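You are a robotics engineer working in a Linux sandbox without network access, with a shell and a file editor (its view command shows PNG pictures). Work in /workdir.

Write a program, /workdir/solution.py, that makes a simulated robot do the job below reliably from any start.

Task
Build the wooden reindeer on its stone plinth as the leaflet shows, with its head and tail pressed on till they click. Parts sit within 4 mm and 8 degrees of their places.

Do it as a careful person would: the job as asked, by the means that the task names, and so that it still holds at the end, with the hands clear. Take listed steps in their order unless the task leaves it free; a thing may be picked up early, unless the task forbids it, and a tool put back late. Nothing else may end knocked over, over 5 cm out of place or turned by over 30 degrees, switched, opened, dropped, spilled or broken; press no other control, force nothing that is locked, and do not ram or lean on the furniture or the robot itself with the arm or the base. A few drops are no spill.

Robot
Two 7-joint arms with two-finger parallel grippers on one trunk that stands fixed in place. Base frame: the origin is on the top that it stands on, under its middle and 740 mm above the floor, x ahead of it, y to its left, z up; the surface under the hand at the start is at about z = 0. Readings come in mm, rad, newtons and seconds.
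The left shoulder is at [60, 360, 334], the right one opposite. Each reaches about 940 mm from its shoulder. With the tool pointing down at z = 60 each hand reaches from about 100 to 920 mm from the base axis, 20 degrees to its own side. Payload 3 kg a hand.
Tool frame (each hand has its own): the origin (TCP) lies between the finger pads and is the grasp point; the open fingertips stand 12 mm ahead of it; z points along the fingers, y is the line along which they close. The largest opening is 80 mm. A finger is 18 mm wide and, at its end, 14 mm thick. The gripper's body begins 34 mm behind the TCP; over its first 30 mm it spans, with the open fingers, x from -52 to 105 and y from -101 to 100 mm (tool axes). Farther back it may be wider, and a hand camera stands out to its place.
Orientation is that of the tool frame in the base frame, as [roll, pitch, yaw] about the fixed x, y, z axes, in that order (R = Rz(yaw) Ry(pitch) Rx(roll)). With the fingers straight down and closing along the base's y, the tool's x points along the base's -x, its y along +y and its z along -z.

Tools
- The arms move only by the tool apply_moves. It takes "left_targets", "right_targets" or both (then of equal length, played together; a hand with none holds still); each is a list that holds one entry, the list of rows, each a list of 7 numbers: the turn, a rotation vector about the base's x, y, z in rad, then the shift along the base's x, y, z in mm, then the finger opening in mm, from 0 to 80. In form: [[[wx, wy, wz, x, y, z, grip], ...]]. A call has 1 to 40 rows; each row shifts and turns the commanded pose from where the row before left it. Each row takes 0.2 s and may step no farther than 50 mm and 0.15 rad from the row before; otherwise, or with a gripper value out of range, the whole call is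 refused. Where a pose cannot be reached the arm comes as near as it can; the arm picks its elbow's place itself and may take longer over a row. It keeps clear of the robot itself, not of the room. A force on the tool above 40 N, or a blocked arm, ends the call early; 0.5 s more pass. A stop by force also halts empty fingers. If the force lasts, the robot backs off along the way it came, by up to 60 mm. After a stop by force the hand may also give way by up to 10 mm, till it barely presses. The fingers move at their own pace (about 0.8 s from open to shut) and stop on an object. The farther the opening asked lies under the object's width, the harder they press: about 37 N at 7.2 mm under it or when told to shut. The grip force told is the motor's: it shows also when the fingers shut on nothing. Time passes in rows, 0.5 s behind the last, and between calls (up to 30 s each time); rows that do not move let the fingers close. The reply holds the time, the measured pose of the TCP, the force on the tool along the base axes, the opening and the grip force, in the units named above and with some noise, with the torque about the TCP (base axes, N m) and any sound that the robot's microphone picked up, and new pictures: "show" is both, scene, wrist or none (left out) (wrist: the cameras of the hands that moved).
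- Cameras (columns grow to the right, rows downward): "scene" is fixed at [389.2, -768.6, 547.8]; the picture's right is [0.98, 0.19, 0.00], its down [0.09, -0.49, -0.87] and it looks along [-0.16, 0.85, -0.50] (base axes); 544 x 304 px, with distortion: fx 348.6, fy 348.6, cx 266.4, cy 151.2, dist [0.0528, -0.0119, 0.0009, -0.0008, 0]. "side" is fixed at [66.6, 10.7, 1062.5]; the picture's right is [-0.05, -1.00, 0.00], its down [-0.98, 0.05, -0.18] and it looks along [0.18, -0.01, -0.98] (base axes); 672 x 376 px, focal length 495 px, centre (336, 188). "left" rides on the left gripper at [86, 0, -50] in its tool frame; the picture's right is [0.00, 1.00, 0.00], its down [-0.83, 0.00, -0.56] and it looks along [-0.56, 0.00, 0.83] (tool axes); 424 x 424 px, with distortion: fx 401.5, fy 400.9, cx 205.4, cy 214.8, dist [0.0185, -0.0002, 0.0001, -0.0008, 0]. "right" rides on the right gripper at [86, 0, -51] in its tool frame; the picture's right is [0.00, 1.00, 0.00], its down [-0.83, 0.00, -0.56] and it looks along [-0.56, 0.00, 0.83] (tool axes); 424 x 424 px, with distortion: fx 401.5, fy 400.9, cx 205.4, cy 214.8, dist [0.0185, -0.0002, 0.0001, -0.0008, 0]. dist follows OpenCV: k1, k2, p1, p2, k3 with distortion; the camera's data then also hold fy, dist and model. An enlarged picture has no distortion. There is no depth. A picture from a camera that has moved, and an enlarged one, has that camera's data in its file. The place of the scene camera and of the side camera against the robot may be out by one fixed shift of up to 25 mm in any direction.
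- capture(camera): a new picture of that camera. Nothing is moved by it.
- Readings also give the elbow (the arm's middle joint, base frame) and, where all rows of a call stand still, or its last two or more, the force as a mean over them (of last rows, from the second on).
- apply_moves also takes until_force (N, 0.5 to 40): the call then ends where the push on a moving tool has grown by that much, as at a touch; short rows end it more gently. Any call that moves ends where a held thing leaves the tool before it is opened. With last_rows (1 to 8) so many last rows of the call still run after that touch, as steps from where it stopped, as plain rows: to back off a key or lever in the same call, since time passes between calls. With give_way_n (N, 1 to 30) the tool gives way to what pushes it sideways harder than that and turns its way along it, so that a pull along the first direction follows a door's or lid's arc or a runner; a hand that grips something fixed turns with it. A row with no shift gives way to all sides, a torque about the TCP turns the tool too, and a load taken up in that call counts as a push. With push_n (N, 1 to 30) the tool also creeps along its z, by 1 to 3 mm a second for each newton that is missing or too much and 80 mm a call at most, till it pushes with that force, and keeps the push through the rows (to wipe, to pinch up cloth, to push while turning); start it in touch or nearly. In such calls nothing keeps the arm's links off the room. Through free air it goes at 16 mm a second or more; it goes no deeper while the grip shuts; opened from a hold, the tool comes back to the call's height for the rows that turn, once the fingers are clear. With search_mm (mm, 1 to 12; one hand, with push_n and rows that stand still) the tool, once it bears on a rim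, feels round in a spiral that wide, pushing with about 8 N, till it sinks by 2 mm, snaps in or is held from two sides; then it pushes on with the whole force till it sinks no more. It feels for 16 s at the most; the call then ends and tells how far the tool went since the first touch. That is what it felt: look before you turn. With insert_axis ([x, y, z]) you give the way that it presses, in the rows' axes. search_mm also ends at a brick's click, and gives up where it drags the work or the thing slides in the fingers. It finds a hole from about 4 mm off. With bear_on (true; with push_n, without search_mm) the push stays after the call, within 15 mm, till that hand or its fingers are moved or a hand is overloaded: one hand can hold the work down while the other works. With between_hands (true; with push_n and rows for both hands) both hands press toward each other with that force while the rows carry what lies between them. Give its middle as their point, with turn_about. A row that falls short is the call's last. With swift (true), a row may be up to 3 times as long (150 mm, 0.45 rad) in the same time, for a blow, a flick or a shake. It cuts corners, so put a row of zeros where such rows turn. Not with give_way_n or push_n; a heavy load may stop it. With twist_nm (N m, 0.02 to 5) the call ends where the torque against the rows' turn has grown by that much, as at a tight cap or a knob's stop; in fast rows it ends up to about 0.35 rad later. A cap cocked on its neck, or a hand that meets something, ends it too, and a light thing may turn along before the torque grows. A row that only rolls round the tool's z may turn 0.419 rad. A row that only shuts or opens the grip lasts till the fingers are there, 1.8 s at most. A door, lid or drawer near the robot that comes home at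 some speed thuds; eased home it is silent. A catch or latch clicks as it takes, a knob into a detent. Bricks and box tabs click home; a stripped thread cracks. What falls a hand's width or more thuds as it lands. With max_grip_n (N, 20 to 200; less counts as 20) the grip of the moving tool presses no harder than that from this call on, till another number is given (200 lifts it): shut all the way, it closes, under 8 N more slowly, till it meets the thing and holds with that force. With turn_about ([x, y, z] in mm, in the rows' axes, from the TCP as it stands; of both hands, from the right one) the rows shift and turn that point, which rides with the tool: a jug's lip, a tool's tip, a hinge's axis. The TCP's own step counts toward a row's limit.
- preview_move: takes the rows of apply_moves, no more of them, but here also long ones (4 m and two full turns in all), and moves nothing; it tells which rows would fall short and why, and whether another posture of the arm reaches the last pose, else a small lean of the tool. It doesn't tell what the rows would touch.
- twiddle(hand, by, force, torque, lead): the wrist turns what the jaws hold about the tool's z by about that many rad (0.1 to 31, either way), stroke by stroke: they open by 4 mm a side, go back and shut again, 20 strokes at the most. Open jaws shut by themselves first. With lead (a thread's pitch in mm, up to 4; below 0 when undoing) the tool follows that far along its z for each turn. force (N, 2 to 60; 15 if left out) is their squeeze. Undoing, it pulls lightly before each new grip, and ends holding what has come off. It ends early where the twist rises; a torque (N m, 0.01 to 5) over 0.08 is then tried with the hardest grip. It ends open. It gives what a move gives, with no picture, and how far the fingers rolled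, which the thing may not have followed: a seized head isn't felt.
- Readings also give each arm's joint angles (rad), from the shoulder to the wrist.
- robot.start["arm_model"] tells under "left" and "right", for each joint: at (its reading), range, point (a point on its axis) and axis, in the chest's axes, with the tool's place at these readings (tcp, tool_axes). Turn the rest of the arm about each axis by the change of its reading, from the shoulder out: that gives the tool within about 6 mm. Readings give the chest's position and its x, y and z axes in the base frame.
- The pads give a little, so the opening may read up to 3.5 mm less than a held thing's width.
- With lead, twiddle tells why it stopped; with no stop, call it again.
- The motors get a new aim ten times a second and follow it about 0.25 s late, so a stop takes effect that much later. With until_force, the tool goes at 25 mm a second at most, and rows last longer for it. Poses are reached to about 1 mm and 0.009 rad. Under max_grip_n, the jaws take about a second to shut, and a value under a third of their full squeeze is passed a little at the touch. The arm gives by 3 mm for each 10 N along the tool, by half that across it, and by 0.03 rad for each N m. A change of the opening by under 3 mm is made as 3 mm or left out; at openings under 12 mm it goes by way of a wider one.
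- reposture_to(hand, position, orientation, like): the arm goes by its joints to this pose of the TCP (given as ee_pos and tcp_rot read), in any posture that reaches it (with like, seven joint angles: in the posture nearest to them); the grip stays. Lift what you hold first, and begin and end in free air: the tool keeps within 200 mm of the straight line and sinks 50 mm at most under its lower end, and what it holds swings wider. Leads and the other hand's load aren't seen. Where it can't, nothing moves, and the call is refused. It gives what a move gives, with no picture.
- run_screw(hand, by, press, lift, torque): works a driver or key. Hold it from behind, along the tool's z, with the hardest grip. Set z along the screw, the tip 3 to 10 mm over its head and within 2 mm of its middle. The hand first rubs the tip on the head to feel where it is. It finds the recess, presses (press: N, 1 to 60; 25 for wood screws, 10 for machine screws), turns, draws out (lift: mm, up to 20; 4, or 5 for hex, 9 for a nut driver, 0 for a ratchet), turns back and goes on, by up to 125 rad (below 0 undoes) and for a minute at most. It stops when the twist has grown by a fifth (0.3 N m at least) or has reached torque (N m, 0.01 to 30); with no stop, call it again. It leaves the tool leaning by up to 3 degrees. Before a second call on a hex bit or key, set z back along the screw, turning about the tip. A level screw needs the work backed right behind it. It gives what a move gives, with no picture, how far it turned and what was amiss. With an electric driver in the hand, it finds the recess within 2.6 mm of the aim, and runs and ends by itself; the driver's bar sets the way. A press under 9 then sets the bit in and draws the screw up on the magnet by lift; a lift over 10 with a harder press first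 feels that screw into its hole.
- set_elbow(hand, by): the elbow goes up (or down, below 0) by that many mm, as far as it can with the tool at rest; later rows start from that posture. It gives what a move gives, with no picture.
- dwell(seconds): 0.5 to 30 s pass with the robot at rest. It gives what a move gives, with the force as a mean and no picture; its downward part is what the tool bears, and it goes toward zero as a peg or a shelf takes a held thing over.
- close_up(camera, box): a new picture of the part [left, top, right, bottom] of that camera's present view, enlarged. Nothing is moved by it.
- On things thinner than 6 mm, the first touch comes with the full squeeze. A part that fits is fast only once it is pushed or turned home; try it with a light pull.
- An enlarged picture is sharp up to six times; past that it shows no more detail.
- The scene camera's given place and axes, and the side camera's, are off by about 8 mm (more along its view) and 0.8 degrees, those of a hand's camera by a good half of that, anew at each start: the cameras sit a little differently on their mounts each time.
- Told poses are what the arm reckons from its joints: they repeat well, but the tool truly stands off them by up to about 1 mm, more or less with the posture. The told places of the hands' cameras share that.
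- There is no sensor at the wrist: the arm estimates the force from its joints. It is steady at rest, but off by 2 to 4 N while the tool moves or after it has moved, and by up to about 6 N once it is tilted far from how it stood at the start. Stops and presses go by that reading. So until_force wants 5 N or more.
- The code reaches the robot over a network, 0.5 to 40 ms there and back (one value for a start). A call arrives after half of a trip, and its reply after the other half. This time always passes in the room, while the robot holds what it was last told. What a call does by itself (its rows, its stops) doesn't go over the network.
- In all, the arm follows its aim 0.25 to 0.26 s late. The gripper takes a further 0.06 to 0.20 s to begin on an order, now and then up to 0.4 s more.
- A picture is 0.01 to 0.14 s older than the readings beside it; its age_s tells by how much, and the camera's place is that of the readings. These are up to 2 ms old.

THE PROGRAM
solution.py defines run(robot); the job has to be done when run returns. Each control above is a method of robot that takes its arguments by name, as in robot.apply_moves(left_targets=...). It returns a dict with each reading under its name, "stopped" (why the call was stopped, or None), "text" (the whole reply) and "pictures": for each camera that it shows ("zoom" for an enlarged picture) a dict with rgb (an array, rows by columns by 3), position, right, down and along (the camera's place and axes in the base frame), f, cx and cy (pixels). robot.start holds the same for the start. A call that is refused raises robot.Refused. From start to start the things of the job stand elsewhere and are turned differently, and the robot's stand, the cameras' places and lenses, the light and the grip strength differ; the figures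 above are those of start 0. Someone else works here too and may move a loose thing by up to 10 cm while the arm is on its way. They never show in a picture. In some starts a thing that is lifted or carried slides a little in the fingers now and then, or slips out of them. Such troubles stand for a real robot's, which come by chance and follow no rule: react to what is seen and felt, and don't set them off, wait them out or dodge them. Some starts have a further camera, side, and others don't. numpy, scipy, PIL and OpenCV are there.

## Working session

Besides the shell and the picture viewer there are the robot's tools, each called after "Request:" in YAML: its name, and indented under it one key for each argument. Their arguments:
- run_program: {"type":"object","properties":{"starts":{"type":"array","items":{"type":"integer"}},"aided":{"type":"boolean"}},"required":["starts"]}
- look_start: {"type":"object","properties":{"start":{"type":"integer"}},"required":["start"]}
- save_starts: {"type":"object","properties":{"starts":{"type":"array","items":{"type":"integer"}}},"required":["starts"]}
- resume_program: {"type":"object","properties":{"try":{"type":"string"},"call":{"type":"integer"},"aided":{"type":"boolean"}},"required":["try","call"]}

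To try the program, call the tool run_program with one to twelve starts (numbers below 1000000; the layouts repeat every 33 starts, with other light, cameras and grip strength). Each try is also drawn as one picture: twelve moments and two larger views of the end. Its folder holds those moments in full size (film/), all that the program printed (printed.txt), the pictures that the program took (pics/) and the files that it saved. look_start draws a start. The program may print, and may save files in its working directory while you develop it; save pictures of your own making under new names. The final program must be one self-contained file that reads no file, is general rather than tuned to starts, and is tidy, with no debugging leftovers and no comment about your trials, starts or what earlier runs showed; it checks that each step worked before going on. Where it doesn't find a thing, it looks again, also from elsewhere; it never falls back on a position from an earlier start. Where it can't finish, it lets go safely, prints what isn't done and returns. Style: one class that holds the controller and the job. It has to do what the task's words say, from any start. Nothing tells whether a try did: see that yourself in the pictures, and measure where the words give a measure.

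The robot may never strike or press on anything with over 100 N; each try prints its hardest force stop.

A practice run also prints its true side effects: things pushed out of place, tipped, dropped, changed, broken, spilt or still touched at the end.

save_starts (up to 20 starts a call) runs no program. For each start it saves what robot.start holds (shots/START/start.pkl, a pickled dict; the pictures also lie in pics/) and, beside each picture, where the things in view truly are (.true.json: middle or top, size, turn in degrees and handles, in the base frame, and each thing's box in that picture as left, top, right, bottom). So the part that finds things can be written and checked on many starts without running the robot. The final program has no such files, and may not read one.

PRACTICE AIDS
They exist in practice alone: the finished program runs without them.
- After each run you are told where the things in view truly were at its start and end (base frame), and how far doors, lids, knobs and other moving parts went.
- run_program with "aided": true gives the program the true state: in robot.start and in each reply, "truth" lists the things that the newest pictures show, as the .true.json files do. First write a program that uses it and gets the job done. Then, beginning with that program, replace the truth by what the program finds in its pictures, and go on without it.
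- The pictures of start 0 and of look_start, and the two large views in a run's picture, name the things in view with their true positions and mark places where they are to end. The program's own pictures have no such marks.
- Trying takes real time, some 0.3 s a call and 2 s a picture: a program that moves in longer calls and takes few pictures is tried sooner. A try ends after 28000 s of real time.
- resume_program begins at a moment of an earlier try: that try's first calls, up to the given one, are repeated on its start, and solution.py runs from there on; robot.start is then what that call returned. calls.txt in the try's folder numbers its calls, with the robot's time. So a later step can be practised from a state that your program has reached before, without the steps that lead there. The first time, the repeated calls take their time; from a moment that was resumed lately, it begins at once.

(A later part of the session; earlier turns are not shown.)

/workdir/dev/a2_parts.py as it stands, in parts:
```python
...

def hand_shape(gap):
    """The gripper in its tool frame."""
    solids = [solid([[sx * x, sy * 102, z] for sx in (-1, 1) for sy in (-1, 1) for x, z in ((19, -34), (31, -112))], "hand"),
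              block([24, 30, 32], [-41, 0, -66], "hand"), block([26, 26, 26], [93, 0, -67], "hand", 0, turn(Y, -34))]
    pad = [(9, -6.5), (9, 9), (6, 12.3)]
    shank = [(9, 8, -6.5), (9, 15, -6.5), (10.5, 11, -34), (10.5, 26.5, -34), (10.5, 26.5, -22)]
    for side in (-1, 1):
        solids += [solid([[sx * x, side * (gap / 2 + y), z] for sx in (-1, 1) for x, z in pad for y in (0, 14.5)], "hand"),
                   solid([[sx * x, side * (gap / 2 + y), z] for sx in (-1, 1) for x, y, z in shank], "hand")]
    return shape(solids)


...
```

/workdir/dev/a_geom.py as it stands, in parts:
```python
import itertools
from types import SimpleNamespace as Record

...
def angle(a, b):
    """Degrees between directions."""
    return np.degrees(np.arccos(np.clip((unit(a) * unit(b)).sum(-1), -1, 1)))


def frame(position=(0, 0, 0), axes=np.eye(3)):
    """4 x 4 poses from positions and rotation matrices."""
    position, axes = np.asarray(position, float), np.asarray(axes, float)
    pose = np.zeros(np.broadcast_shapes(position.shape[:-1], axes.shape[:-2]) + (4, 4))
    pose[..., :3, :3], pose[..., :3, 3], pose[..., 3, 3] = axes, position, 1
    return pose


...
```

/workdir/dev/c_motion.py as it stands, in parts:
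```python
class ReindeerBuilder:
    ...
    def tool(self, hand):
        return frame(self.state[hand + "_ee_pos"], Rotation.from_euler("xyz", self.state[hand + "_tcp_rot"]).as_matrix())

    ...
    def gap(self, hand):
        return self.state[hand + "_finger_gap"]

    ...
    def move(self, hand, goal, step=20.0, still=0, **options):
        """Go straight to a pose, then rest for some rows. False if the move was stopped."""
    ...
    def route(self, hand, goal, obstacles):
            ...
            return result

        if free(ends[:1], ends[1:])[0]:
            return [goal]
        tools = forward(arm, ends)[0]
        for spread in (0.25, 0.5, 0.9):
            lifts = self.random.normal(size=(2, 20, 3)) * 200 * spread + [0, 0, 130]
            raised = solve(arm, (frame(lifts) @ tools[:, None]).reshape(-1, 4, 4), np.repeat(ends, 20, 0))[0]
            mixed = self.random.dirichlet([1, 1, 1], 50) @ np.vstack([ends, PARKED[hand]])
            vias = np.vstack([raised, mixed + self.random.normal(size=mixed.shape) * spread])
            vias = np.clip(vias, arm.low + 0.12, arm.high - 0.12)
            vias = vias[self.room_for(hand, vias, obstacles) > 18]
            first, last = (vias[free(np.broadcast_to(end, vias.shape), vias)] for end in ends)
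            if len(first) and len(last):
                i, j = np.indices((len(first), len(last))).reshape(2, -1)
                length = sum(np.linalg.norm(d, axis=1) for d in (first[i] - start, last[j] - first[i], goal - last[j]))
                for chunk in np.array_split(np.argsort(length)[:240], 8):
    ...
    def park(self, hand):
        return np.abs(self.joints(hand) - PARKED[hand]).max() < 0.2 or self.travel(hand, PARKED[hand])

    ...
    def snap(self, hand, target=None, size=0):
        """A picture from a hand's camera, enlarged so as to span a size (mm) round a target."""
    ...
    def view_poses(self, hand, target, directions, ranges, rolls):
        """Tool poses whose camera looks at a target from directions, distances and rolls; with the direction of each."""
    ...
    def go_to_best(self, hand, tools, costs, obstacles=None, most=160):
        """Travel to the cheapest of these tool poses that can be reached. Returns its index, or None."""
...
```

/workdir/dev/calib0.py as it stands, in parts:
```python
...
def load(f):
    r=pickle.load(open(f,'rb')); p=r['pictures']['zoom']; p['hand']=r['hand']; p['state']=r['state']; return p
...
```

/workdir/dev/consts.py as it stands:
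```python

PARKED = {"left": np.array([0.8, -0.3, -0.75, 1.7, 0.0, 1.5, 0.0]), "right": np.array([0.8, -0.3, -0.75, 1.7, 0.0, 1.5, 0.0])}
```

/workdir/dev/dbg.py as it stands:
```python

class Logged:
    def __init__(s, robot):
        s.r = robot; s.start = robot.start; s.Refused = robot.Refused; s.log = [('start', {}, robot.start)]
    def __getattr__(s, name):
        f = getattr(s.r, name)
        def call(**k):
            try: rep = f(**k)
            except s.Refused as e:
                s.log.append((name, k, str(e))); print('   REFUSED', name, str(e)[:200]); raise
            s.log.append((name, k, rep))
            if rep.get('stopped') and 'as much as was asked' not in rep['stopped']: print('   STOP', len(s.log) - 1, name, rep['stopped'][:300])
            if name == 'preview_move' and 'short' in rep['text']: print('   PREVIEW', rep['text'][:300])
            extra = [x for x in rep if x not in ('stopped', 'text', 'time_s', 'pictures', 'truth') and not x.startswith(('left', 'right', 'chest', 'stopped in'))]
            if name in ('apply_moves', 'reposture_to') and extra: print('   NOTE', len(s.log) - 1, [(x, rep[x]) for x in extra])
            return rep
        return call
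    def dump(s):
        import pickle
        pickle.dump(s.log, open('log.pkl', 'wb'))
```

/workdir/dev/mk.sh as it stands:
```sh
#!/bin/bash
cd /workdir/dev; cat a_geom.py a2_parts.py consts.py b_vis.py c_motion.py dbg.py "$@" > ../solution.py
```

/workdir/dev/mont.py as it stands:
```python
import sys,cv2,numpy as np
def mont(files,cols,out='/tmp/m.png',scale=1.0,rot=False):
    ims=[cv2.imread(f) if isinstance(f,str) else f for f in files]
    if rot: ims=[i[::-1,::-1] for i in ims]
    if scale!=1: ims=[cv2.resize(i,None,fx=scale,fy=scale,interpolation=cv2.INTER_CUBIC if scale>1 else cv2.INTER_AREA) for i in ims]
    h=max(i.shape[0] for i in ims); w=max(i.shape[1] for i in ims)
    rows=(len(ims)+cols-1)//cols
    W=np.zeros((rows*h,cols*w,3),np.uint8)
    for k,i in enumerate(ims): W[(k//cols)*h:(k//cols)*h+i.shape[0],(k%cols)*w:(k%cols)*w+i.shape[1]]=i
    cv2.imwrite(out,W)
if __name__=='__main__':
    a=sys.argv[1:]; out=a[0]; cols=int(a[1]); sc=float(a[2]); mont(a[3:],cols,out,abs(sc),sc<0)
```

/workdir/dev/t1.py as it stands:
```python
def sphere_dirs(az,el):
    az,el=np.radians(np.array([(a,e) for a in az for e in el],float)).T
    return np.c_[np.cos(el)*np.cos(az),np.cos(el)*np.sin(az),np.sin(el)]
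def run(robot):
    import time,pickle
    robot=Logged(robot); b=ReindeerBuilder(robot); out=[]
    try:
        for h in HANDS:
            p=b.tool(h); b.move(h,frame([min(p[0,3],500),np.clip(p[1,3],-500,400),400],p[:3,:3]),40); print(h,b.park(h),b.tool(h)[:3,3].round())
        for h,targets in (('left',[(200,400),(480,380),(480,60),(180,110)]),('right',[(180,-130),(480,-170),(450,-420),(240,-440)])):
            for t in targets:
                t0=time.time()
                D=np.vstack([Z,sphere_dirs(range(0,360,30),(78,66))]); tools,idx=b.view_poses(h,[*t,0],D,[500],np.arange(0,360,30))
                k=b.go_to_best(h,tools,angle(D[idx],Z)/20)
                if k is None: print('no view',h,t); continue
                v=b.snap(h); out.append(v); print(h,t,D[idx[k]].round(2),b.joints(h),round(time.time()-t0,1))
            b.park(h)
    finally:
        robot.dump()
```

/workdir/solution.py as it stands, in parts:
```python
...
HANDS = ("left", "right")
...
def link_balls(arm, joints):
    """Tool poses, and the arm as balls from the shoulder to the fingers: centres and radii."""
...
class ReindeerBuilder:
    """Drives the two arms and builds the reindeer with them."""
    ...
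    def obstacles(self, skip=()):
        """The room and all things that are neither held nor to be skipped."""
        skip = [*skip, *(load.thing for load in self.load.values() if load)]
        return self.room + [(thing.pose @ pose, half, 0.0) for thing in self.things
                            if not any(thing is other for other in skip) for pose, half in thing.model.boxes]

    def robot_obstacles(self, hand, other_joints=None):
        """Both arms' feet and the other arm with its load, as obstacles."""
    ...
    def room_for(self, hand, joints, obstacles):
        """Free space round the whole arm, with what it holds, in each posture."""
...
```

```bash
cd /workdir; cat dump.py; python3 dump.py | head -120; ls runs; ls runs/005_start0 runs/006_start0/pics | head -80; cat shots/0/pics/000_side.true.json | head -80
```

```text
import json,pickle,glob,os
for s in range(33):
    d=pickle.load(open(f'shots/{s}/start.pkl','rb'))
    th={}
    for f in glob.glob(f'shots/{s}/pics/*.true.json'):
        for t in json.load(open(f))['things']:
            th[(t['name'],tuple(t['centre']))]=t
    print(s,list(d['pictures'].keys()),'L',d['left_ee_pos'],'R',d['right_ee_pos'],'scene',d['pictures']['scene']['position'].round())
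    print('   ',' | '.join(f"{k[0].replace('reindeer','')[:6]} {[int(c) for c in t['centre']]} y{int(t['yaw'])} t{t['tilt']}" for k,t in sorted(th.items())))
0 ['scene', 'right', 'left', 'side'] L [620.6, 257.4, 295.6] R [536.2, -268.1, 261.1] scene [ 389. -769.  548.]
    antler [338, -213, 44] y-79 t3 | antler [349, -272, 44] y-79 t3 | first  [326, 353, 9] y-76 t0 | leg pa [248, 318, 53] y-76 t0 | leg pa [265, 250, 53] y-76 t0 | red co [217, -187, 24] y169 t0 |  body [392, 287, 60] y129 t0 |  head [257, -317, 34] y-79 t0 |  leafl [615, 325, 133] y-90 t0 | second [340, -300, 13] y-79 t0 | stone  [387, 67, 11] y-155 t0 | white  [281, -92, 8] y-172 t93
1 ['scene', 'right', 'left', 'side'] L [544.3, 103.1, 280.4] R [573.7, -389.7, 254.9] scene [ 306. -858.  460.]
    antler [371, -292, 44] y-99 t3 | antler [380, -233, 44] y-99 t3 | first  [333, 312, 9] y-78 t0 | leg pa [252, 280, 53] y-78 t0 | leg pa [267, 212, 53] y-78 t0 | red co [311, -153, 17] y-10 t90 |  body [381, 320, 60] y-163 t0 |  head [269, -303, 34] y-99 t0 |  leafl [615, 275, 133] y-90 t0 | second [353, -314, 13] y-99 t0 | stone  [408, -31, 11] y171 t0 | white  [341, -358, 26] y-99 t0
2 ['scene', 'right', 'left', 'side'] L [551.7, -94.2, 285.2] R [420.8, -523.2, 262.3] scene [-86.  -3. 858.]
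    antler [301, -295, 44] y-93 t3 | antler [304, -235, 44] y-93 t3 | leg pa [133, 164, 8] y-54 t89 | leg pa [261, 187, 53] y-90 t0 | red co [141, -233, 17] y52 t49 |  body [322, 305, 60] y-17 t0 |  head [201, -317, 34] y-93 t0 |  leafl [621, 233, 133] y-91 t0 | second [286, -319, 13] y-93 t0 | stone  [371, -29, 11] y-127 t0 | white  [339, -489, 8] y-17 t93
3 ['scene', 'right', 'left', 'side'] L [523.3, 95.4, 306.6] R [469.4, -344.9, 245.9] scene [ 295. -873.  510.]
    antler [349, -263, 44] y-87 t3 | antler [352, -323, 44] y-87 t3 | first  [350, 230, 9] y-90 t0 | leg pa [146, 243, 8] y-5 t89 | leg pa [265, 144, 53] y-90 t0 | red co [225, -180, 6] y24 t180 |  body [412, 178, 60] y-54 t0 |  head [254, -354, 34] y-87 t0 |  leafl [619, 204, 133] y-91 t0 | second [339, -349, 13] y-87 t0 | stone  [384, -73, 11] y-3 t0 | white  [441, -193, 8] y-31 t93
4 ['scene', 'right', 'left', 'side'] L [655.7, -5.2, 293.7] R [386.6, -549.5, 310.1] scene [  396. -1010.   398.]
    antler [368, -395, 44] y-119 t3 | antler [397, -342, 44] y-119 t3 | leg pa [147, 193, 8] y-50 t89 | leg pa [261, 188, 53] y-93 t0 | red co [290, -223, 17] y27 t46 |  body [338, 257, 60] y92 t0 |  head [268, -371, 34] y-119 t0 |  leafl [620, 242, 133] y-89 t0 | second [343, -410, 13] y-119 t0 | stone  [363, -98, 11] y-176 t0 | white  [317, -447, 26] y-119 t0
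5 ['scene', 'right', 'left', 'side'] L [558.3, 108.3, 338.3] R [542.3, -256.0, 276.8] scene [-89.  -8. 856.]
    antler [297, -132, 44] y-81 t3 | antler [306, -191, 44] y-81 t3 | leg pa [138, 234, 8] y146 t89 | leg pa [259, 363, 53] y-90 t0 | red co [128, -129, 16] y170 t42 |  body [435, 352, 60] y-164 t0 |  head [213, -234, 34] y-81 t0 |  leafl [625, 349, 133] y-90 t0 | second [296, -218, 13] y-81 t0 | stone  [320, 72, 11] y110 t0 | white  [370, -386, 8] y-3 t93
6 ['scene', 'right', 'left', 'side'] L [609.1, 93.7, 256.7] R [439.0, -307.3, 271.7] scene [ 188. -747.  530.]
    antler [359, -168, 44] y-84 t3 | antler [365, -228, 44] y-84 t3 | leg pa [265, 347, 53] y-90 t0 | leg pa [265, 417, 53] y-90 t0 | red co [166, -243, 6] y-17 t0 |  body [394, 429, 60] y-179 t0 |  head [269, -264, 34] y-84 t0 |  leafl [611, 320, 133] y-91 t0 | second [353, -254, 13] y-84 t0 | stone  [377, 26, 11] y169 t0 | white  [353, -299, 26] y-84 t0
7 ['scene', 'right', 'left', 'side'] L [618.7, 64.1, 305.6] R [541.4, -377.9, 285.3] scene [ 260. -850.  465.]
    antler [362, -322, 44] y-90 t3 | antler [362, -262, 44] y-90 t3 | leg pa [229, 284, 53] y-87 t0 | leg pa [234, 214, 53] y-87 t0 | red co [162, -265, 6] y53 t0 |  body [305, 348, 60] y2 t0 |  head [263, -349, 34] y-90 t0 |  leafl [617, 199, 133] y-88 t0 | second [348, -347, 13] y-90 t0 | stone  [405, -17, 11] y-86 t0 | white  [420, -171, 8] y138 t93
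8 ['scene', 'right', 'left', 'side'] L [602.3, 309.7, 301.6] R [534.1, -72.7, 242.7] scene [-87.  21. 859.]
    antler [295, -90, 44] y-93 t3 | antler [299, -30, 44] y-93 t3 | first  [328, 506, 9] y-97 t0 | leg pa [233, 433, 53] y-97 t0 | leg pa [242, 502, 53] y-97 t0 | red co [139, -183, 24] y-158 t0 |  body [419, 433, 60] y-54 t0 |  head [195, -111, 34] y-93 t0 |  leafl [614, 429, 133] y-88 t0 | second [280, -114, 13] y-93 t0 | stone  [364, 177, 11] y-104 t0 | white  [308, -285, 8] y173 t93
9 ['scene', 'right', 'left', 'side'] L [510.2, 115.0, 314.9] R [532.4, -449.7, 267.9] scene [ 302. -880.  544.]
    antler [362, -136, 44] y-88 t3 | antler [364, -196, 44] y-88 t3 | first  [329, 334, 9] y-100 t0 | leg pa [230, 265, 53] y-100 t0 | leg pa [242, 334, 53] y-100 t0 | red co [166, -247, 6] y-18 t0 |  body [389, 190, 60] y-170 t0 |  head [266, -227, 34] y-88 t0 |  leafl [615, 325, 133] y-90 t0 | second [351, -222, 13] y-88 t0 | stone  [493, 12, 11] y172 t0 | white  [334, -386, 8] y-174 t93
10 ['scene', 'right', 'left', 'side'] L [519.6, -18.0, 295.3] R [452.8, -512.2, 345.9] scene [  540. -1316.   437.]
    antler [358, -247, 44] y-84 t3 | antler [364, -307, 44] y-84 t3 | leg pa [139, 205, 8] y-78 t89 | leg pa [262, 305, 53] y-90 t0 | red co [154, -210, 6] y-19 t0 |  body [394, 322, 60] y-157 t0 |  head [268, -343, 34] y-84 t0 |  leafl [617, 207, 133] y-91 t0 | second [353, -333, 13] y-84 t0 | stone  [387, -60, 11] y-160 t0 | white  [352, -378, 26] y-84 t0
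11 ['scene', 'right', 'left', 'side'] L [508.4, 87.9, 332.8] R [456.3, -312.3, 285.1] scene [  271. -1158.   556.]
    antler [349, -215, 44] y-90 t3 | antler [349, -155, 44] y-90 t3 | leg pa [114, 218, 8] y54 t89 | leg pa [257, 283, 53] y-94 t0 | red co [153, -173, 6] y73 t0 |  body [377, 355, 60] y-115 t0 |  head [250, -242, 34] y-90 t0 |  leafl [618, 322, 133] y-91 t0 | second [335, -240, 13] y-90 t0 | stone  [385, 31, 11] y87 t0 | white  [330, -285, 26] y-90 t0
12 ['scene', 'right', 'left', 'side'] L [554.2, -72.7, 301.4] R [413.4, -547.9, 286.8] scene [ 548. -999.  341.]
    antler [366, -283, 44] y-87 t3 | antler [368, -343, 44] y-87 t3 | leg pa [105, 137, 8] y106 t89 | leg pa [256, 202, 53] y-95 t0 | red co [154, -228, 6] y-37 t0 |  body [361, 144, 60] y37 t0 |  head [270, -374, 34] y-87 t0 |  leafl [617, 247, 133] y-89 t0 | second [355, -369, 13] y-87 t0 | stone  [388, -56, 11] y-100 t0 | white  [352, -414, 26] y-87 t0
13 ['scene', 'right', 'left', 'side'] L [541.1, 143.2, 276.1] R [516.1, -343.0, 288.4] scene [ 436. -821.  388.]
    antler [346, -215, 44] y-93 t3 | antler [350, -155, 44] y-93 t3 | first  [326, 403, 9] y-99 t0 | leg pa [229, 332, 53] y-99 t0 | leg pa [240, 401, 53] y-99 t0 | red co [178, -255, 16] y-145 t41 |  body [395, 401, 60] y-31 t0 |  head [246, -236, 34] y-93 t0 |  leafl [606, 319, 133] y-92 t0 | second [331, -239, 13] y-93 t0 | stone  [361, 41, 11] y117 t0 | white  [323, -284, 26] y-93 t0
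14 ['scene', 'right', 'left', 'side'] L [519.8, -23.0, 268.1] R [435.0, -525.2, 336.4] scene [-84.   4. 859.]
    antler [363, -259, 44] y-85 t3 | antler [368, -319, 44] y-85 t3 | leg pa [137, 132, 8] y-103 t89 | leg pa [269, 288, 53] y-86 t0 | red co [151, -246, 6] y-10 t0 |  body [391, 228, 60] y-139 t0 |  head [271, -354, 34] y-85 t0 |  leafl [618, 210, 133] y-89 t0 | second [356, -345, 13] y-85 t0 | stone  [346, -59, 11] y9 t0 | white  [355, -391, 26] y-85 t0
15 ['scene', 'right', 'left', 'side'] L [557.7, -50.2, 264.2] R [371.5, -366.8, 315.2] scene [  172. -1239.   420.]
    antler [361, -350, 44] y-106 t3 | antler [377, -292, 44] y-106 t3 | leg pa [131, 188, 8] y-144 t89 | leg pa [270, 257, 53] y-92 t0 | red co [288, -242, 24] y169 t0 |  body [415, 257, 60] y-28 t0 |  head [258, -349, 34] y-106 t0 |  leafl [614, 251, 133] y-89 t0 | second [340, -370, 13] y-106 t0 | stone  [386, -87, 11] y-14 t0 | white  [323, -412, 26] y-106 t0
16 ['scene', 'right', 'left', 'side'] L [554.0, 82.3, 294.9] R [528.4, -329.3, 354.2] scene [ 460. -838.  316.]
    antler [349, -126, 44] y-86 t3 | antler [354, -186, 44] y-86 t3 | leg pa [219, 331, 53] y-104 t0 | leg pa [235, 399, 53] y-104 t0 | red co [158, -237, 6] y178 t0 |  body [350, 438, 60] y-55 t0 |  head [256, -219, 34] y-86 t0 |  leafl [605, 306, 133] y-91 t0 | second [341, -212, 13] y-86 t0 | stone  [321, 64, 11] y126 t0 | white  [347, -387, 8] y154 t93
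17 ['scene', 'right', 'left', 'side'] L [573.1, -69.4, 350.8] R [428.9, -550.8, 353.7] scene [  332. -1008.   502.]
    antler [365, -281, 44] y-96 t3 | antler [370, -221, 44] y-96 t3 | leg pa [128, 201, 8] y-56 t89 | leg pa [250, 185, 53] y-90 t0 | red co [158, -235, 6] y-157 t0 |  body [427, 185, 60] y-161 t0 |  head [263, -298, 34] y-96 t0 |  leafl [615, 225, 133] y-90 t0 | second [348, -304, 13] y-96 t0 | stone  [365, -40, 11] y-14 t0 | white  [322, -489, 8] y-160 t93
18 ['scene', 'right', 'left', 'side'] L [536.6, 36.7, 279.0] R [506.8, -478.9, 324.2] scene [  451. -1276.   548.]
    antler [358, -172, 44] y-81 t3 | antler [368, -231, 44] y-81 t3 | first  [355, 336, 9] y-89 t0 | leg pa [88, 220, 8] y81 t89 | leg pa [272, 249, 53] y-89 t0 | red co [165, -269, 6] y-171 t0 |  body [387, 219, 60] y167 t0 |  head [273, -272, 34] y-81 t0 |  leafl [615, 275, 133] y-90 t0 | second [357, -258, 13] y-81 t0 | stone  [514, -19, 11] y-180 t0 | white  [359, -303, 26] y-81 t0
19 ['scene', 'right', 'left', 'side'] L [494.7, 454.5, 261.1] R [550.4, -72.1, 254.9] scene [ 471. -915.  639.]
    antler [364, -2, 44] y-89 t3 | antler [365, -62, 44] y-89 t3 | first  [320, 507, 9] y-85 t0 | leg pa [237, 484, 53] y-85 t0 | leg pa [243, 415, 53] y-85 t0 | red co [151, -83, 6] y57 t0 |  body [307, 542, 60] y0 t0 |  head [266, -89, 34] y-89 t0 |  leafl [615, 434, 133] y-88 t0 | second [351, -87, 13] y-89 t0 | stone  [412, 199, 11] y105 t0 | white  [347, -132, 26] y-89 t0
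20 ['scene', 'right', 'left', 'side'] L [551.3, -97.1, 269.2] R [442.2, -481.7, 320.0] scene [ 195. -910.  557.]
    antler [361, -357, 44] y-98 t3 | antler [369, -298, 44] y-98 t3 | leg pa [218, 231, 53] y-106 t0 | leg pa [238, 299, 53] y-106 t0 | red co [252, -464, 24] y-164 t0 |  body [310, 169, 60] y-119 t0 |  head [259, -371, 34] y-98 t0 |  leafl [620, 228, 133] y-90 t0 | second [343, -380, 13] y-98 t0 | stone  [394, -56, 11] y120 t0 | white  [332, -424, 26] y-98 t0
21 ['scene', 'right', 'left', 'side'] L [644.4, -34.8, 259.2] R [425.0, -520.4, 340.6] scene [ 300. -962.  418.]
    antler [354, -327, 44] y-76 t3 | antler [368, -386, 44] y-76 t3 | leg pa [132, 156, 8] y-69 t89 | leg pa [266, 219, 53] y-90 t0 | red co [256, -309, 24] y54 t0 |  body [341, 273, 60] y-5 t0 |  head [277, -435, 34] y-76 t0 |  leafl [606, 244, 133] y-90 t0 | second [360, -413, 13] y-76 t0 | stone  [330, -64, 11] y-23 t0 | white  [365, -458, 26] y-76 t0
22 ['scene', 'right', 'left', 'side'] L [590.7, 238.7, 332.2] R [575.5, -181.9, 282.6] scene [  544. -1052.   478.]
    antler [355, -107, 44] y-81 t3 | antler [365, -167, 44] y-81 t3 | first  [342, 402, 9] y-92 t0 | leg pa [255, 319, 53] y-92 t0 | leg pa [257, 389, 53] y-92 t0 | red co [155, -57, 6] y-58 t0 |  body [413, 348, 60] y-93 t0 |  head [271, -208, 34] y-81 t0 |  leafl [614, 343, 133] y-92 t0 | second [354, -194, 13] y-81 t0 | stone  [331, 83, 11] y146 t0 | white  [357, -239, 26] y-81 t0
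23 ['scene', 'right', 'left', 'side'] L [556.2, -61.7, 273.8] R [382.3, -581.2, 320.0] scene [  -68. -1002.   526.]
    antler [363, -355, 44] y-101 t3 | antler [375, -296, 44] y-101 t3 | leg pa [105, 149, 8] y-131 t89 | leg pa [274, 193, 53] y-90 t0 | red co [247, -277, 24] y-6 t0 |  body [430, 322, 60] y-27 t0 |  head [261, -362, 34] y-101 t0 |  leafl [623, 209, 133] y-90 t0 | second [345, -376, 13] y-101 t0 | stone  [325, -37, 11] y55 t0 | white  [331, -420, 26] y-101 t0
24 ['scene', 'right', 'left', 'side'] L [509.9, 179.1, 345.2] R [508.2, -223.2, 301.8] scene [  552. -1067.   504.]
    antler [348, -243, 44] y-91 t3 | antler [349, -183, 44] y-91 t3 | leg pa [100, 231, 8] y-18 t89 | leg pa [233, 339, 53] y-93 t0 | red co [152, -121, 6] y-20 t0 |  body [409, 443, 60] y-113 t0 |  head [248, -268, 34] y-91 t0 |  leafl [615, 311, 133] y-90 t0 | second [333, -267, 13] y-91 t0 | stone  [388, 30, 11] y-3 t0 | white  [368, -95, 8] y-25 t93
25 ['scene', 'right', 'left', 'side'] L [513.8, -32.7, 262.5] R [431.6, -514.8, 253.2] scene [ -23. -932.  430.]
    antler [352, -373, 44] y-110 t3 | antler [372, -317, 44] y-110 t3 | first  [346, 242, 9] y-84 t0 | leg pa [263, 218, 53] y-84 t0 | leg pa [271, 149, 53] y-84 t0 | red co [199, -263, 6] y-61 t0 |  body [414, 236, 60] y178 t0 |  head [250, -365, 34] y-110 t0 |  leafl [615, 225, 133] y-90 t0 | second [330, -392, 13] y-110 t0 | stone  [481, -103, 11] y11 t0 | white  [311, -433, 26] y-110 t0
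26 ['scene', 'right', 'left', 'side'] L [607.5, -29.5, 331.1] R [385.9, -382.8, 319.2] scene [ 248. -894.  334.]
    antler [364, -267, 44] y-84 t3 | antler [370, -326, 44] y-84 t3 | leg pa [220, 225, 53] y-98 t0 | leg pa [230, 294, 53] y-98 t0 | red co [220, -299, 24] y9 t0 |  body [363, 311, 60] y-5 t0 |  head [274, -363, 34] y-84 t0 |  leafl [620, 230, 133] y-89 t0 | second [359, -353, 13] y-84 t0 | stone  [323, -4, 11] y171 t0 | white  [359, -398, 26] y-84 t0
27 ['scene', 'right', 'left', 'side'] L [553.5, 79.5, 329.2] R [480.3, -324.5, 324.6] scene [-83.  13. 860.]
    antler [356, -163, 44] y-86 t3 | antler [361, -223, 44] y-86 t3 | leg pa [248, 382, 53] y-82 t0 | leg pa [258, 313, 53] y-82 t0 | red co [273, -342, 24] y31 t0 |  body [333, 379, 60] y122 t0 |  head [264, -257, 34] y-86 t0 |  leafl [618, 269, 133] y-91 t0 | second [348, -249, 13] y-86 t0 | stone  [321, 41, 11] y-71 t0 | white  [347, -294, 26] y-86 t0
28 ['scene', 'right', 'left', 'side'] L [551.9, 47.4, 319.1] R [511.8, -419.6, 303.1] scene [ 253. -919.  371.]
    antler [359, -285, 44] y-93 t3 | antler [362, -225, 44] y-93 t3 | first  [353, 266, 9] y-89 t0 | leg pa [268, 250, 53] y-89 t0 | leg pa [269, 180, 53] y-89 t0 | red co [166, -215, 6] y-164 t0 |  body [453, 214, 60] y62 t0 |  head [258, -306, 34] y-93 t0 |  leafl [615, 297, 133] y-90 t0 | second [343, -309, 13] y-93 t0 | stone  [386, -22, 11] y116 t0 | white  [335, -354, 26] y-93 t0
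29 ['scene', 'right', 'left', 'side'] L [485.3, 0.4, 259.9] R [428.0, -471.6, 354.0] scene [ 360. -939.  436.]
    antler [323, -288, 44] y-98 t3 | antler [331, -229, 44] y-98 t3 | leg pa [44, 173, 8] y156 t89 | leg pa [200, 235, 53] y-90 t0 | red co [115, -223, 6] y101 t0 |  body [321, 315, 60] y-18 t0 |  head [221, -300, 34] y-98 t0 |  leafl [552, 319, 133] y-87 t0 | second [305, -311, 13] y-98 t0 | stone  [336, -12, 11] y-107 t0 | white  [294, -355, 26] y-98 t0
30 ['scene', 'right', 'left', 'side'] L [569.2, 184.1, 275.8] R [492.2, -266.5, 302.6] scene [  460. -1102.   497.]
    antler [356, -178, 44] y-90 t3 | antler [357, -238, 44] y-90 t3 | first  [324, 357, 9] y-89 t0 | leg pa [240, 341, 53] y-89 t0 | leg pa [241, 271, 53] y-89 t0 | red co [190, -259, 16] y-158 t40 |  body [418, 304, 60] y109 t0 |  head [258, -265, 34] y-90 t0 |  leafl [591, 283, 133] y-91 t0 | second [343, -263, 13] y-90 t0 | stone  [349, 88, 11] y161 t0 | white  [321, -93, 8] y156 t93
31 ['scene', 'right', 'left', 'side'] L [595.9, 158.4, 267.9] R [611.5, -246.6, 262.8] scene [ 479. -846.  422.]
    antler [295, -140, 44] y-84 t3 | antler [301, -200, 44] y-84 t3 | first  [348, 409, 9] y-96 t0 | leg pa [203, 213, 8] y-131 t89 | leg pa [262, 402, 53] y-96 t0 | red co [182, -92, 17] y-152 t46 |  body [349, 398, 60] y-73 t0 |  head [205, -236, 34] y-84 t0 |  leafl [619, 318, 133] y-90 t0 | second [289, -226, 13] y-84 t0 | stone  [319, 80, 11] y34 t0 | white  [353, -388, 8] y169 t93
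32 ['scene', 'right', 'left', 'side'] L [575.0, 138.4, 264.7] R [514.9, -361.3, 340.6] scene [ 308. -836.  473.]
    antler [335, -189, 44] y-90 t3 | antler [336, -249, 44] y-90 t3 | first  [352, 337, 9] y-93 t0 | leg pa [156, 203, 8] y88 t89 | leg pa [263, 257, 53] y-93 t0 | red co [155, -143, 6] y-138 t0 |  body [309, 392, 60] y-117 t0 |  head [236, -276, 34] y-90 t0 |  leafl [618, 268, 133] y-89 t0 | second [321, -274, 13] y-90 t0 | stone  [321, 33, 11] y110 t0 | white  [317, -319, 26] y-90 t0
002_start1
004_start0
005_start0
006_start0
007_start0
runs/005_start0:
ant0.pkl
ant0.png
ant1.pkl
ant1.png
ant2.pkl
ant2.png
body0.pkl
body0.png
body1.pkl
body1.png
body2.pkl
body2.png
calls.txt
col0.pkl
col0.png
col1.pkl
col1.png
film
film.png
head0.pkl
head0.png
head1.pkl
head1.png
head2.pkl
head2.png
head3.pkl
head3.png
head4.pkl
head4.png
leg0.pkl
leg0.png
leg1.pkl
leg1.png
leg2.pkl
leg2.png
pics
pl0.pkl
pl0.png
pl1.pkl
pl1.png
pl10.pkl
pl10.png
pl11.pkl
pl11.png
pl12.pkl
pl12.png
pl13.pkl
pl13.png
pl2.pkl
pl2.png
pl3.pkl
pl3.png
pl4.pkl
pl4.png
pl5.pkl
pl5.png
pl6.pkl
pl6.png
pl7.pkl
pl7.png
pl8.pkl
pl8.png
pl9.pkl
pl9.png
printed.txt
solution.py
tail0.pkl
tail0.png
tail1.pkl
tail1.png

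runs/006_start0/pics:
000_left.json
000_left.png
000_right.json
000_right.png
000_scene.json
000_scene.png
000_side.json
{"time_s": 0.0, "things": [{"name": "stone plinth", "centre": [387.0, 67.0, 11.0], "size": [200.0, 120.0, 22.0], "yaw": -155.0, "tilt": 0, "foot_top_z": [0.0, 22.0], "box": [258, 84, 341, 181]}, {"name": "leg pair", "centre": [265.0, 250.0, 53.0], "size": [16.0, 44.0, 98.0], "yaw": -76.0, "tilt": 0, "foot_top_z": [4.0, 102.0], "box": [203, 174, 222, 199]}, {"name": "leg pair", "centre": [248.0, 318.0, 53.0], "size": [16.0, 44.0, 98.0], "yaw": -76.0, "tilt": 0, "foot_top_z": [4.0, 102.0], "box": [170, 184, 191, 209]}, {"name": "reindeer body", "centre": [392.0, 287.0, 60.0], "size": [128.0, 42.0, 83.0], "yaw": 129.0, "tilt": 0, "foot_top_z": [18.0, 101.0], "box": [168, 105, 226, 157]}, {"name": "red collar", "centre": [217.0, -187.0, 24.0], "size": [35.0, 35.0, 12.0], "yaw": 169.0, "tilt": 0, "foot_top_z": [18.0, 30.0], "box": [411, 191, 429, 209]}, {"name": "antler", "centre": [338.0, -213.0, 44.0], "size": [8.0, 44.0, 78.0], "yaw": -79.0, "tilt": 3, "foot_top_z": [4.0, 84.0], "box": [427, 131, 435, 156]}, {"name": "antler", "centre": [349.0, -272.0, 44.0], "size": [8.0, 44.0, 78.0], "yaw": -79.0, "tilt": 3, "foot_top_z": [4.0, 84.0], "box": [453, 124, 463, 150]}, {"name": "reindeer head", "centre": [257.0, -317.0, 34.0], "size": [69.0, 66.0, 32.0], "yaw": -79.0, "tilt": 0, "foot_top_z": [18.0, 50.0], "box": [461, 165, 496, 194]}, {"name": "white tail", "centre": [281.0, -92.0, 8.0], "size": [17.0, 17.0, 40.0], "yaw": -172.0, "tilt": 93, "foot_top_z": [-1.0, 18.0], "box": [370, 166, 378, 184]}, {"name": "reindeer leaflet", "centre": [615.0, 325.0, 133.0], "size": [420.0, 193.0, 265.0], "yaw": -90.0, "tilt": 0, "foot_top_z": [0.0, 265.0], "box": [71, 0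, 276, 88]}, {"name": "second reindeer parts board", "centre": [340.0, -300.0, 13.0], "size": [270.0, 280.0, 26.0], "yaw": -79.0, "tilt": 0, "foot_top_z": [0.0, 26.0], "box": [390, 71, 544, 220]}, {"name": "first reindeer parts board", "centre": [326.0, 353.0, 9.0], "size": [270.0, 280.0, 18.0], "yaw": -76.0, "tilt": 0, "foot_top_z": [0.0, 18.0], "box": [96, 90, 247, 244]}]}
```

View /workdir/start0/pics/000_scene.png

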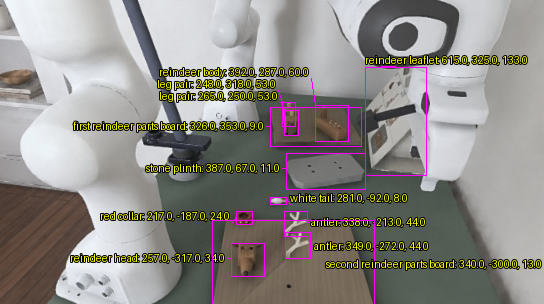

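View /workdir/start0/pics/000_side.png

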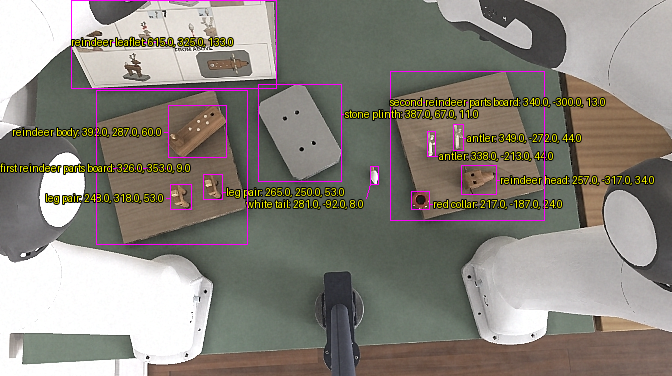

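```bash
cd /workdir; ./dev/mk.sh t1.py; cat > /tmp/p.py <<'E'
import pickle,sys
sys.path.insert(0,'/workdir')
from solution import *
np.set_printoptions(suppress=True,precision=2,linewidth=200)
st=pickle.load(open('/workdir/shots/0/start.pkl','rb'))
b=ReindeerBuilder(Record(start=st))
print(b.arms['left'].low,b.arms['left'].high)
for h in HANDS:
  for q in ([0,-0.5,0,1.9,0,1.2,0],[0,-0.4,0,2.0,0,1.2,0],[0,-0.3,0,2.0,0,1.0,0],[0,-0.6,0,2.1,0,1.4,0],[0,-0.6,0,2.1,0,1.4,-0.8],[-0.3,-0.5,0,2.0,0,1.4,0],[0,-0.5,0,2.1,0,1.5,1.5]):
    q=np.array([q],float)
    t,c,r=link_balls(b.arms[h],q)
    print(h,q[0],t[0,:3,3].round(),t[0,:3,2],t[0,:3,1],b.room_for(h,q,b.obstacles()+b.robot_obstacles(h)),(c[0]+r[:,None]).max(0).round(),(c[0]-r[:,None]).min(0).round())
E
python3 /tmp/p.py
```

```text
[-2.86 -1.73 -2.86  0.1  -2.86 -0.58 -3.65] [2.86 1.73 2.86 3.04 2.86 3.12 2.08]
left [ 0.  -0.5  0.   1.9  0.   1.2  0. ] [527. 360. 665.] [ 0.52  0.   -0.86] [-0.  1. -0.] [40.] [551. 492. 930.] [-101.  228.  268.]
left [ 0.  -0.4  0.   2.   0.   1.2  0. ] [551. 360. 563.] [ 0.33  0.   -0.94] [-0.  1. -0.] [40.] [591. 492. 848.] [-82. 228. 268.]
left [ 0.  -0.3  0.   2.   0.   1.   0. ] [605. 360. 543.] [ 0.43  0.   -0.9 ] [-0.  1. -0.] [13.31] [637. 492. 819.] [-63. 228. 268.]
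left [ 0.  -0.6  0.   2.1  0.   1.4  0. ] [462. 360. 571.] [ 0.24  0.   -0.97] [-0.  1. -0.] [40.] [509. 492. 864.] [-118.  228.  268.]
left [ 0.  -0.6  0.   2.1  0.   1.4 -0.8] [462. 360. 571.] [ 0.24  0.   -0.97] [0.7  0.7  0.17] [40.] [530. 492. 864.] [-118.  228.  268.]
left [-0.3 -0.5  0.   2.   0.   1.4  0. ] [474. 488. 580.] [ 0.23  0.07 -0.97] [-0.3   0.96 -0.  ] [-51.33] [520. 586. 873.] [-96. 227. 268.]
left [ 0.  -0.5  0.   2.1  0.   1.5  1.5] [464. 360. 519.] [ 0.04 -0.   -1.  ] [-1.    0.07 -0.04] [40.] [566. 492. 819.] [-101.  228.  268.]
right [ 0.  -0.5  0.   1.9  0.   1.2  0. ] [ 528. -360.  666.] [ 0.52  0.   -0.86] [-0.  1. -0.] [40.] [ 552. -228.  930.] [-100. -492.  268.]
right [ 0.  -0.4  0.   2.   0.   1.2  0. ] [ 552. -359.  563.] [ 0.33  0.   -0.94] [-0.  1. -0.] [40.] [ 591. -228.  849.] [ -82. -492.  268.]
right [ 0.  -0.3  0.   2.   0.   1.   0. ] [ 605. -359.  543.] [ 0.43  0.   -0.9 ] [-0.  1. -0.] [13.01] [ 637. -228.  819.] [ -62. -492.  268.]
right [ 0.  -0.6  0.   2.1  0.   1.4  0. ] [ 462. -360.  571.] [ 0.24  0.   -0.97] [-0.  1. -0.] [40.] [ 509. -228.  864.] [-118. -492.  268.]
right [ 0.  -0.6  0.   2.1  0.   1.4 -0.8] [ 462. -360.  571.] [ 0.24  0.   -0.97] [-0.7   0.7  -0.17] [40.] [ 531. -228.  864.] [-118. -492.  268.]
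right [-0.3 -0.5  0.   2.   0.   1.4  0. ] [ 474. -488.  580.] [ 0.23 -0.07 -0.97] [ 0.29  0.96 -0.  ] [40.] [ 520. -227.  873.] [ -96. -586.  268.]
right [ 0.  -0.5  0.   2.1  0.   1.5  1.5] [ 464. -360.  519.] [ 0.04 -0.   -1.  ] [1.   0.07 0.04] [40.] [ 567. -228.  819.] [-100. -492.  268.]
```

```bash
cd /workdir; cat > dev/consts.py <<'E'


PARKED = np.array([0.0, -0.6, 0.0, 2.1, 0.0, 1.4, 0.0])
E
sed -i 's/PARKED\[hand\]/PARKED/g' dev/c_motion.py
python3 - <<'E'
import re
p='/workdir/dev/a2_parts.py'; s=open(p).read()
s=s.replace('def hand_shape(gap):','@functools.lru_cache(None)\ndef hand_shape(gap):')
open(p,'w').write(s)
p='/workdir/dev/a_geom.py'; s=open(p).read()
s=s.replace('import itertools\n','import functools\nimport itertools\n')
open(p,'w').write(s)
E
./dev/mk.sh t1.py; python3 -c "import solution"
```

```text
(no output)
```

Request:
run_program:
  starts: [0,29]

```text
start 0: the program ran to its end; ended at 25 s after 22 calls; force stops 0; side effects: none; picture: runs/008_start0/film.png
truly, at the start (base frame, mm): stone plinth middle [387.0, 67.0, 11.0], turned -155.0 degrees; leg pair middle [265.0, 250.0, 53.0], turned -76.0 degrees; leg pair middle [248.0, 318.0, 53.0], turned -76.0 degrees; reindeer body middle [392.0, 287.0, 60.0], turned 129.0 degrees; red collar middle [217.0, -187.0, 24.0], turned 169.0 degrees; antler middle [338.0, -213.0, 44.0], turned -79.0 degrees; antler middle [349.0, -272.0, 44.0], turned -79.0 degrees; reindeer head middle [257.0, -317.0, 34.0], turned -79.0 degrees; white tail middle [281.0, -92.0, 8.0], turned -172.0 degrees; reindeer leaflet middle [615.0, 325.0, 133.0], turned -90.0 degrees; second reindeer parts board middle [340.0, -300.0, 13.0], turned -79.0 degrees; first reindeer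 parts board middle [326.0, 353.0, 9.0], turned -76.0 degrees
truly, at the end (base frame, mm): stone plinth middle [387.0, 67.0, 11.0], turned -155.0 degrees; leg pair middle [265.0, 250.0, 53.0], turned -76.0 degrees; leg pair middle [248.0, 318.0, 53.0], turned -76.0 degrees; reindeer body middle [392.0, 287.0, 60.0], turned 129.0 degrees; red collar middle [217.0, -187.0, 24.0], turned 169.0 degrees; antler middle [338.0, -213.0, 44.0], turned -79.0 degrees; antler middle [349.0, -272.0, 44.0], turned -79.0 degrees; reindeer head middle [257.0, -317.0, 34.0], turned -79.0 degrees; white tail middle [281.0, -92.0, 8.0], turned -172.0 degrees
left True [461. 361. 571.]
right True [ 462. -360.  572.]
left (200, 400) [0. 0. 1.] [ 0.037 -0.867  0.094  2.585 -0.187  1.958 -0.473] 1.0
left (480, 380) [0. 0. 1.] [ 0.143 -0.351  0.145  2.276 -0.531  1.419 -1.155] 0.9
left (480, 60) [0. 0. 1.] [ 0.522 -0.262  0.335  2.222 -0.564  1.115 -1.527] 0.8
left (180, 110) [0. 0. 1.] [ 0.773 -0.354  0.278  2.19   0.077  1.89  -0.038] 1.4
right (180, -130) [0. 0. 1.] [ 0.565 -0.466  0.255  2.299  0.25   1.876  0.237] 1.0
right (480, -170) [0. 0. 1.] [ 0.541 -0.023  0.155  1.901 -0.438  1.667 -0.824] 1.2
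right (450, -420) [0. 0. 1.] [ 0.068 -0.236  0.098  2.138 -0.433  1.635 -0.829] 1.2
right (240, -440) [0. 0. 1.] [-0.15  -0.621 -0.054  2.429 -0.147  1.918 -0.192] 0.9

start 29: the program ran to its end; ended at 27 s after 22 calls; force stops 0; side effects: none; picture: runs/008_start29/film.png
truly, at the start (base frame, mm): stone plinth middle [336.0, -12.0, 11.0], turned -107.0 degrees; leg pair middle [200.0, 235.0, 53.0], turned -90.0 degrees; leg pair middle [44.0, 173.0, 8.0], turned 156.0 degrees; reindeer body middle [321.0, 315.0, 60.0], turned -18.0 degrees; red collar middle [115.0, -223.0, 6.0], turned 101.0 degrees; antler middle [331.0, -229.0, 44.0], turned -98.0 degrees; antler middle [323.0, -288.0, 44.0], turned -98.0 degrees; reindeer head middle [221.0, -300.0, 34.0], turned -98.0 degrees; white tail middle [294.0, -355.0, 26.0], turned -98.0 degrees; reindeer leaflet middle [552.0, 319.0, 133.0], turned -87.0 degrees; second reindeer parts board middle [305.0, -311.0, 13.0], turned -98.0 degrees
truly, at the end (base frame, mm): stone plinth middle [336.0, -12.0, 11.0], turned -107.0 degrees; leg pair middle [200.0, 235.0, 53.0], turned -90.0 degrees; leg pair middle [44.0, 173.0, 8.0], turned 156.0 degrees; reindeer body middle [321.0, 315.0, 60.0], turned -18.0 degrees; red collar middle [115.0, -223.0, 6.0], turned 101.0 degrees; antler middle [331.0, -229.0, 44.0], turned -98.0 degrees; antler middle [323.0, -288.0, 44.0], turned -98.0 degrees; reindeer head middle [221.0, -300.0, 34.0], turned -98.0 degrees; white tail middle [294.0, -355.0, 26.0], turned -98.0 degrees
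left True [462. 360. 571.]
right True [ 462. -360.  572.]
left (200, 400) [0. 0. 1.] [ 0.038 -0.86   0.096  2.58  -0.188  1.96  -0.466] 1.2
left (480, 380) [0. 0. 1.] [ 0.143 -0.353  0.143  2.278 -0.531  1.419 -1.161] 1.0
left (480, 60) [0. 0. 1.] [ 0.473 -0.272  0.377  2.229 -0.552  1.101 -1.538] 1.1
left (180, 110) [0. 0. 1.] [ 0.428 -0.414  0.569  2.189  0.138  1.901 -0.157] 1.4
right (180, -130) [0. 0. 1.] [ 0.326 -0.501  0.447  2.29   0.304  1.909  0.147] 1.0
right (480, -170) [0. 0. 1.] [ 0.323 -0.023  0.372  1.901 -0.436  1.663 -0.826] 1.0
right (450, -420) [0. 0. 1.] [ 0.068 -0.239  0.089  2.138 -0.428  1.637 -0.838] 0.9
right (240, -440) [0. 0. 1.] [-0.154 -0.627 -0.054  2.433 -0.145  1.916 -0.197] 1.0
```

```bash
cd /workdir; ls runs/008_start29 runs/008_start29/pics; python3 dev/mont.py /tmp/m.png 4 1 runs/008_start29/pics/*zoom*.png
```

```text
runs/008_start29:
calls.txt
film
film.png
log.pkl
pics
printed.txt
solution.py

runs/008_start29/pics:
000_left.json
000_left.png
000_right.json
000_right.png
000_scene.json
000_scene.png
000_side.json
000_side.png
007_zoom.json
007_zoom.png
009_zoom.json
009_zoom.png
012_zoom.json
012_zoom.png
014_zoom.json
014_zoom.png
018_zoom.json
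018_zoom.png
020_zoom.json
020_zoom.png
023_zoom.json
023_zoom.png
025_zoom.json
025_zoom.png
```

View /tmp/m.png

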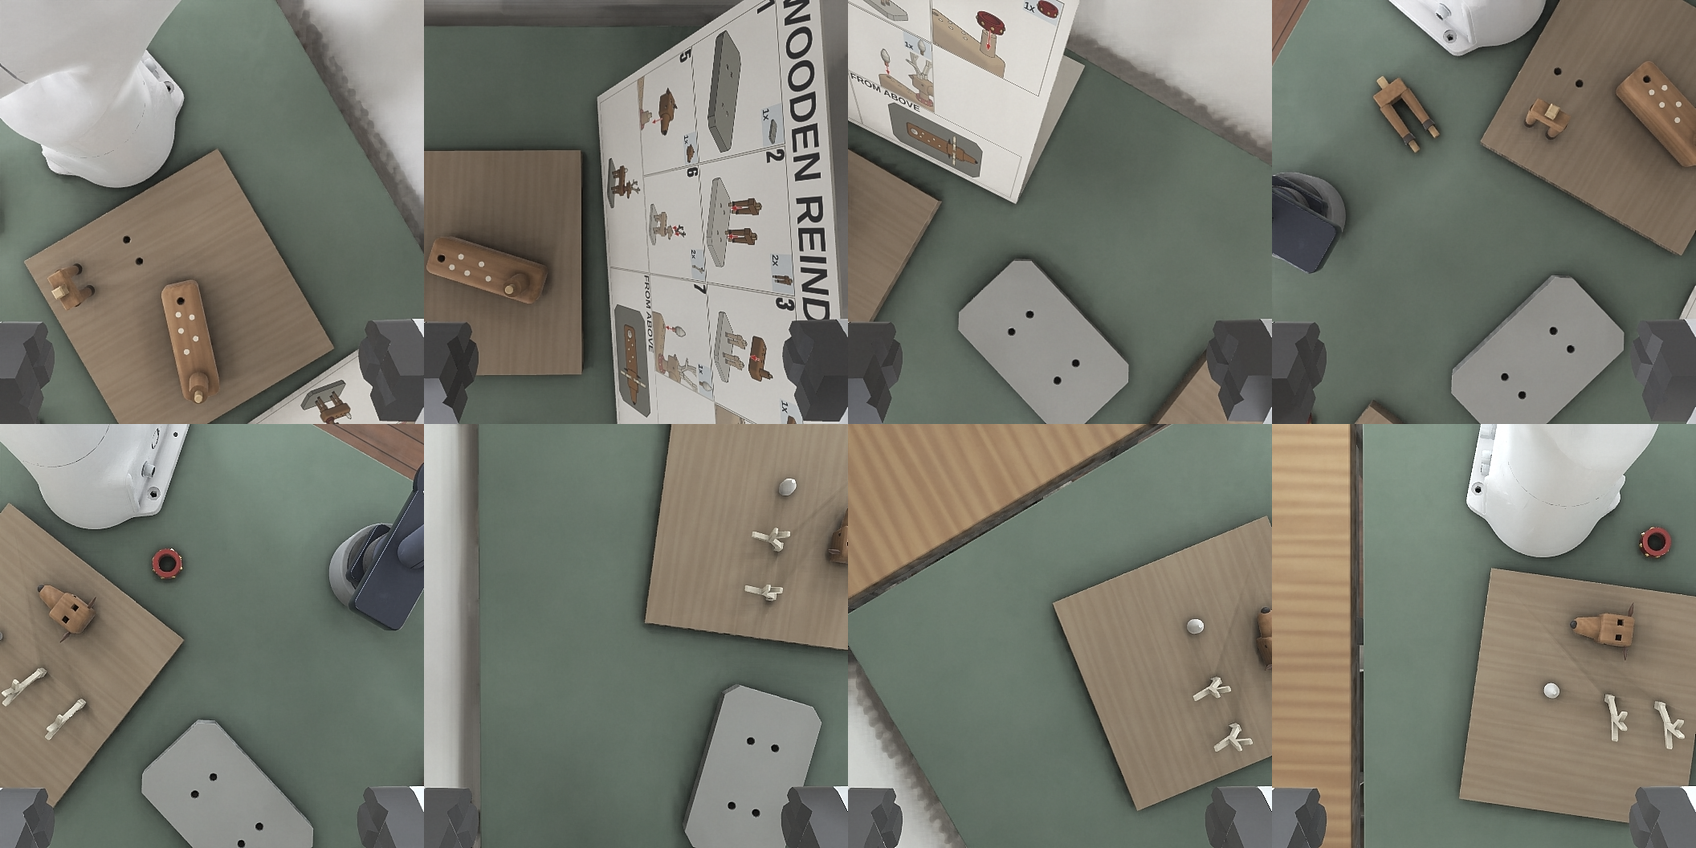

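```bash
cd /workdir; cat > dev/t1.py <<'E'
def sphere_dirs(az,el):
    az,el=np.radians(np.array([(a,e) for a in az for e in el],float)).T
    return np.c_[np.cos(el)*np.cos(az),np.cos(el)*np.sin(az),np.sin(el)]
def run(robot):
    import time,pickle
    robot=Logged(robot); b=ReindeerBuilder(robot); out=[]
    try:
        for h in HANDS:
            p=b.tool(h); b.move(h,frame([min(p[0,3],500),np.clip(p[1,3],-500,400),400],p[:3,:3]),40)
            if not b.park(h): print('no park',h)
        for h,targets in (('left',[(230,430),(440,350),(460,60),(190,130)]),('right',[(190,-130),(460,-140),(440,-400),(240,-420)])):
            for t in targets:
                D=np.vstack([Z,sphere_dirs(range(0,360,30),(78,66))]); tools,idx=b.view_poses(h,[*t,0],D,[500],np.arange(0,360,30))
                k=b.go_to_best(h,tools,angle(D[idx],Z)/20)
                if k is None: print('no view',h,t); continue
                v=b.snap(h); out.append(v)
            b.park(h)
    finally:
        robot.dump(); pickle.dump([{**vars(v),'blinds':[(round(b.gap(h)),t,m) for h,(_,t,m) in zip(HANDS,v.blinds)],'colours':None} for v in out],open('views.pkl','wb'))
E
./dev/mk.sh t1.py
```

```text
(no output)
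```

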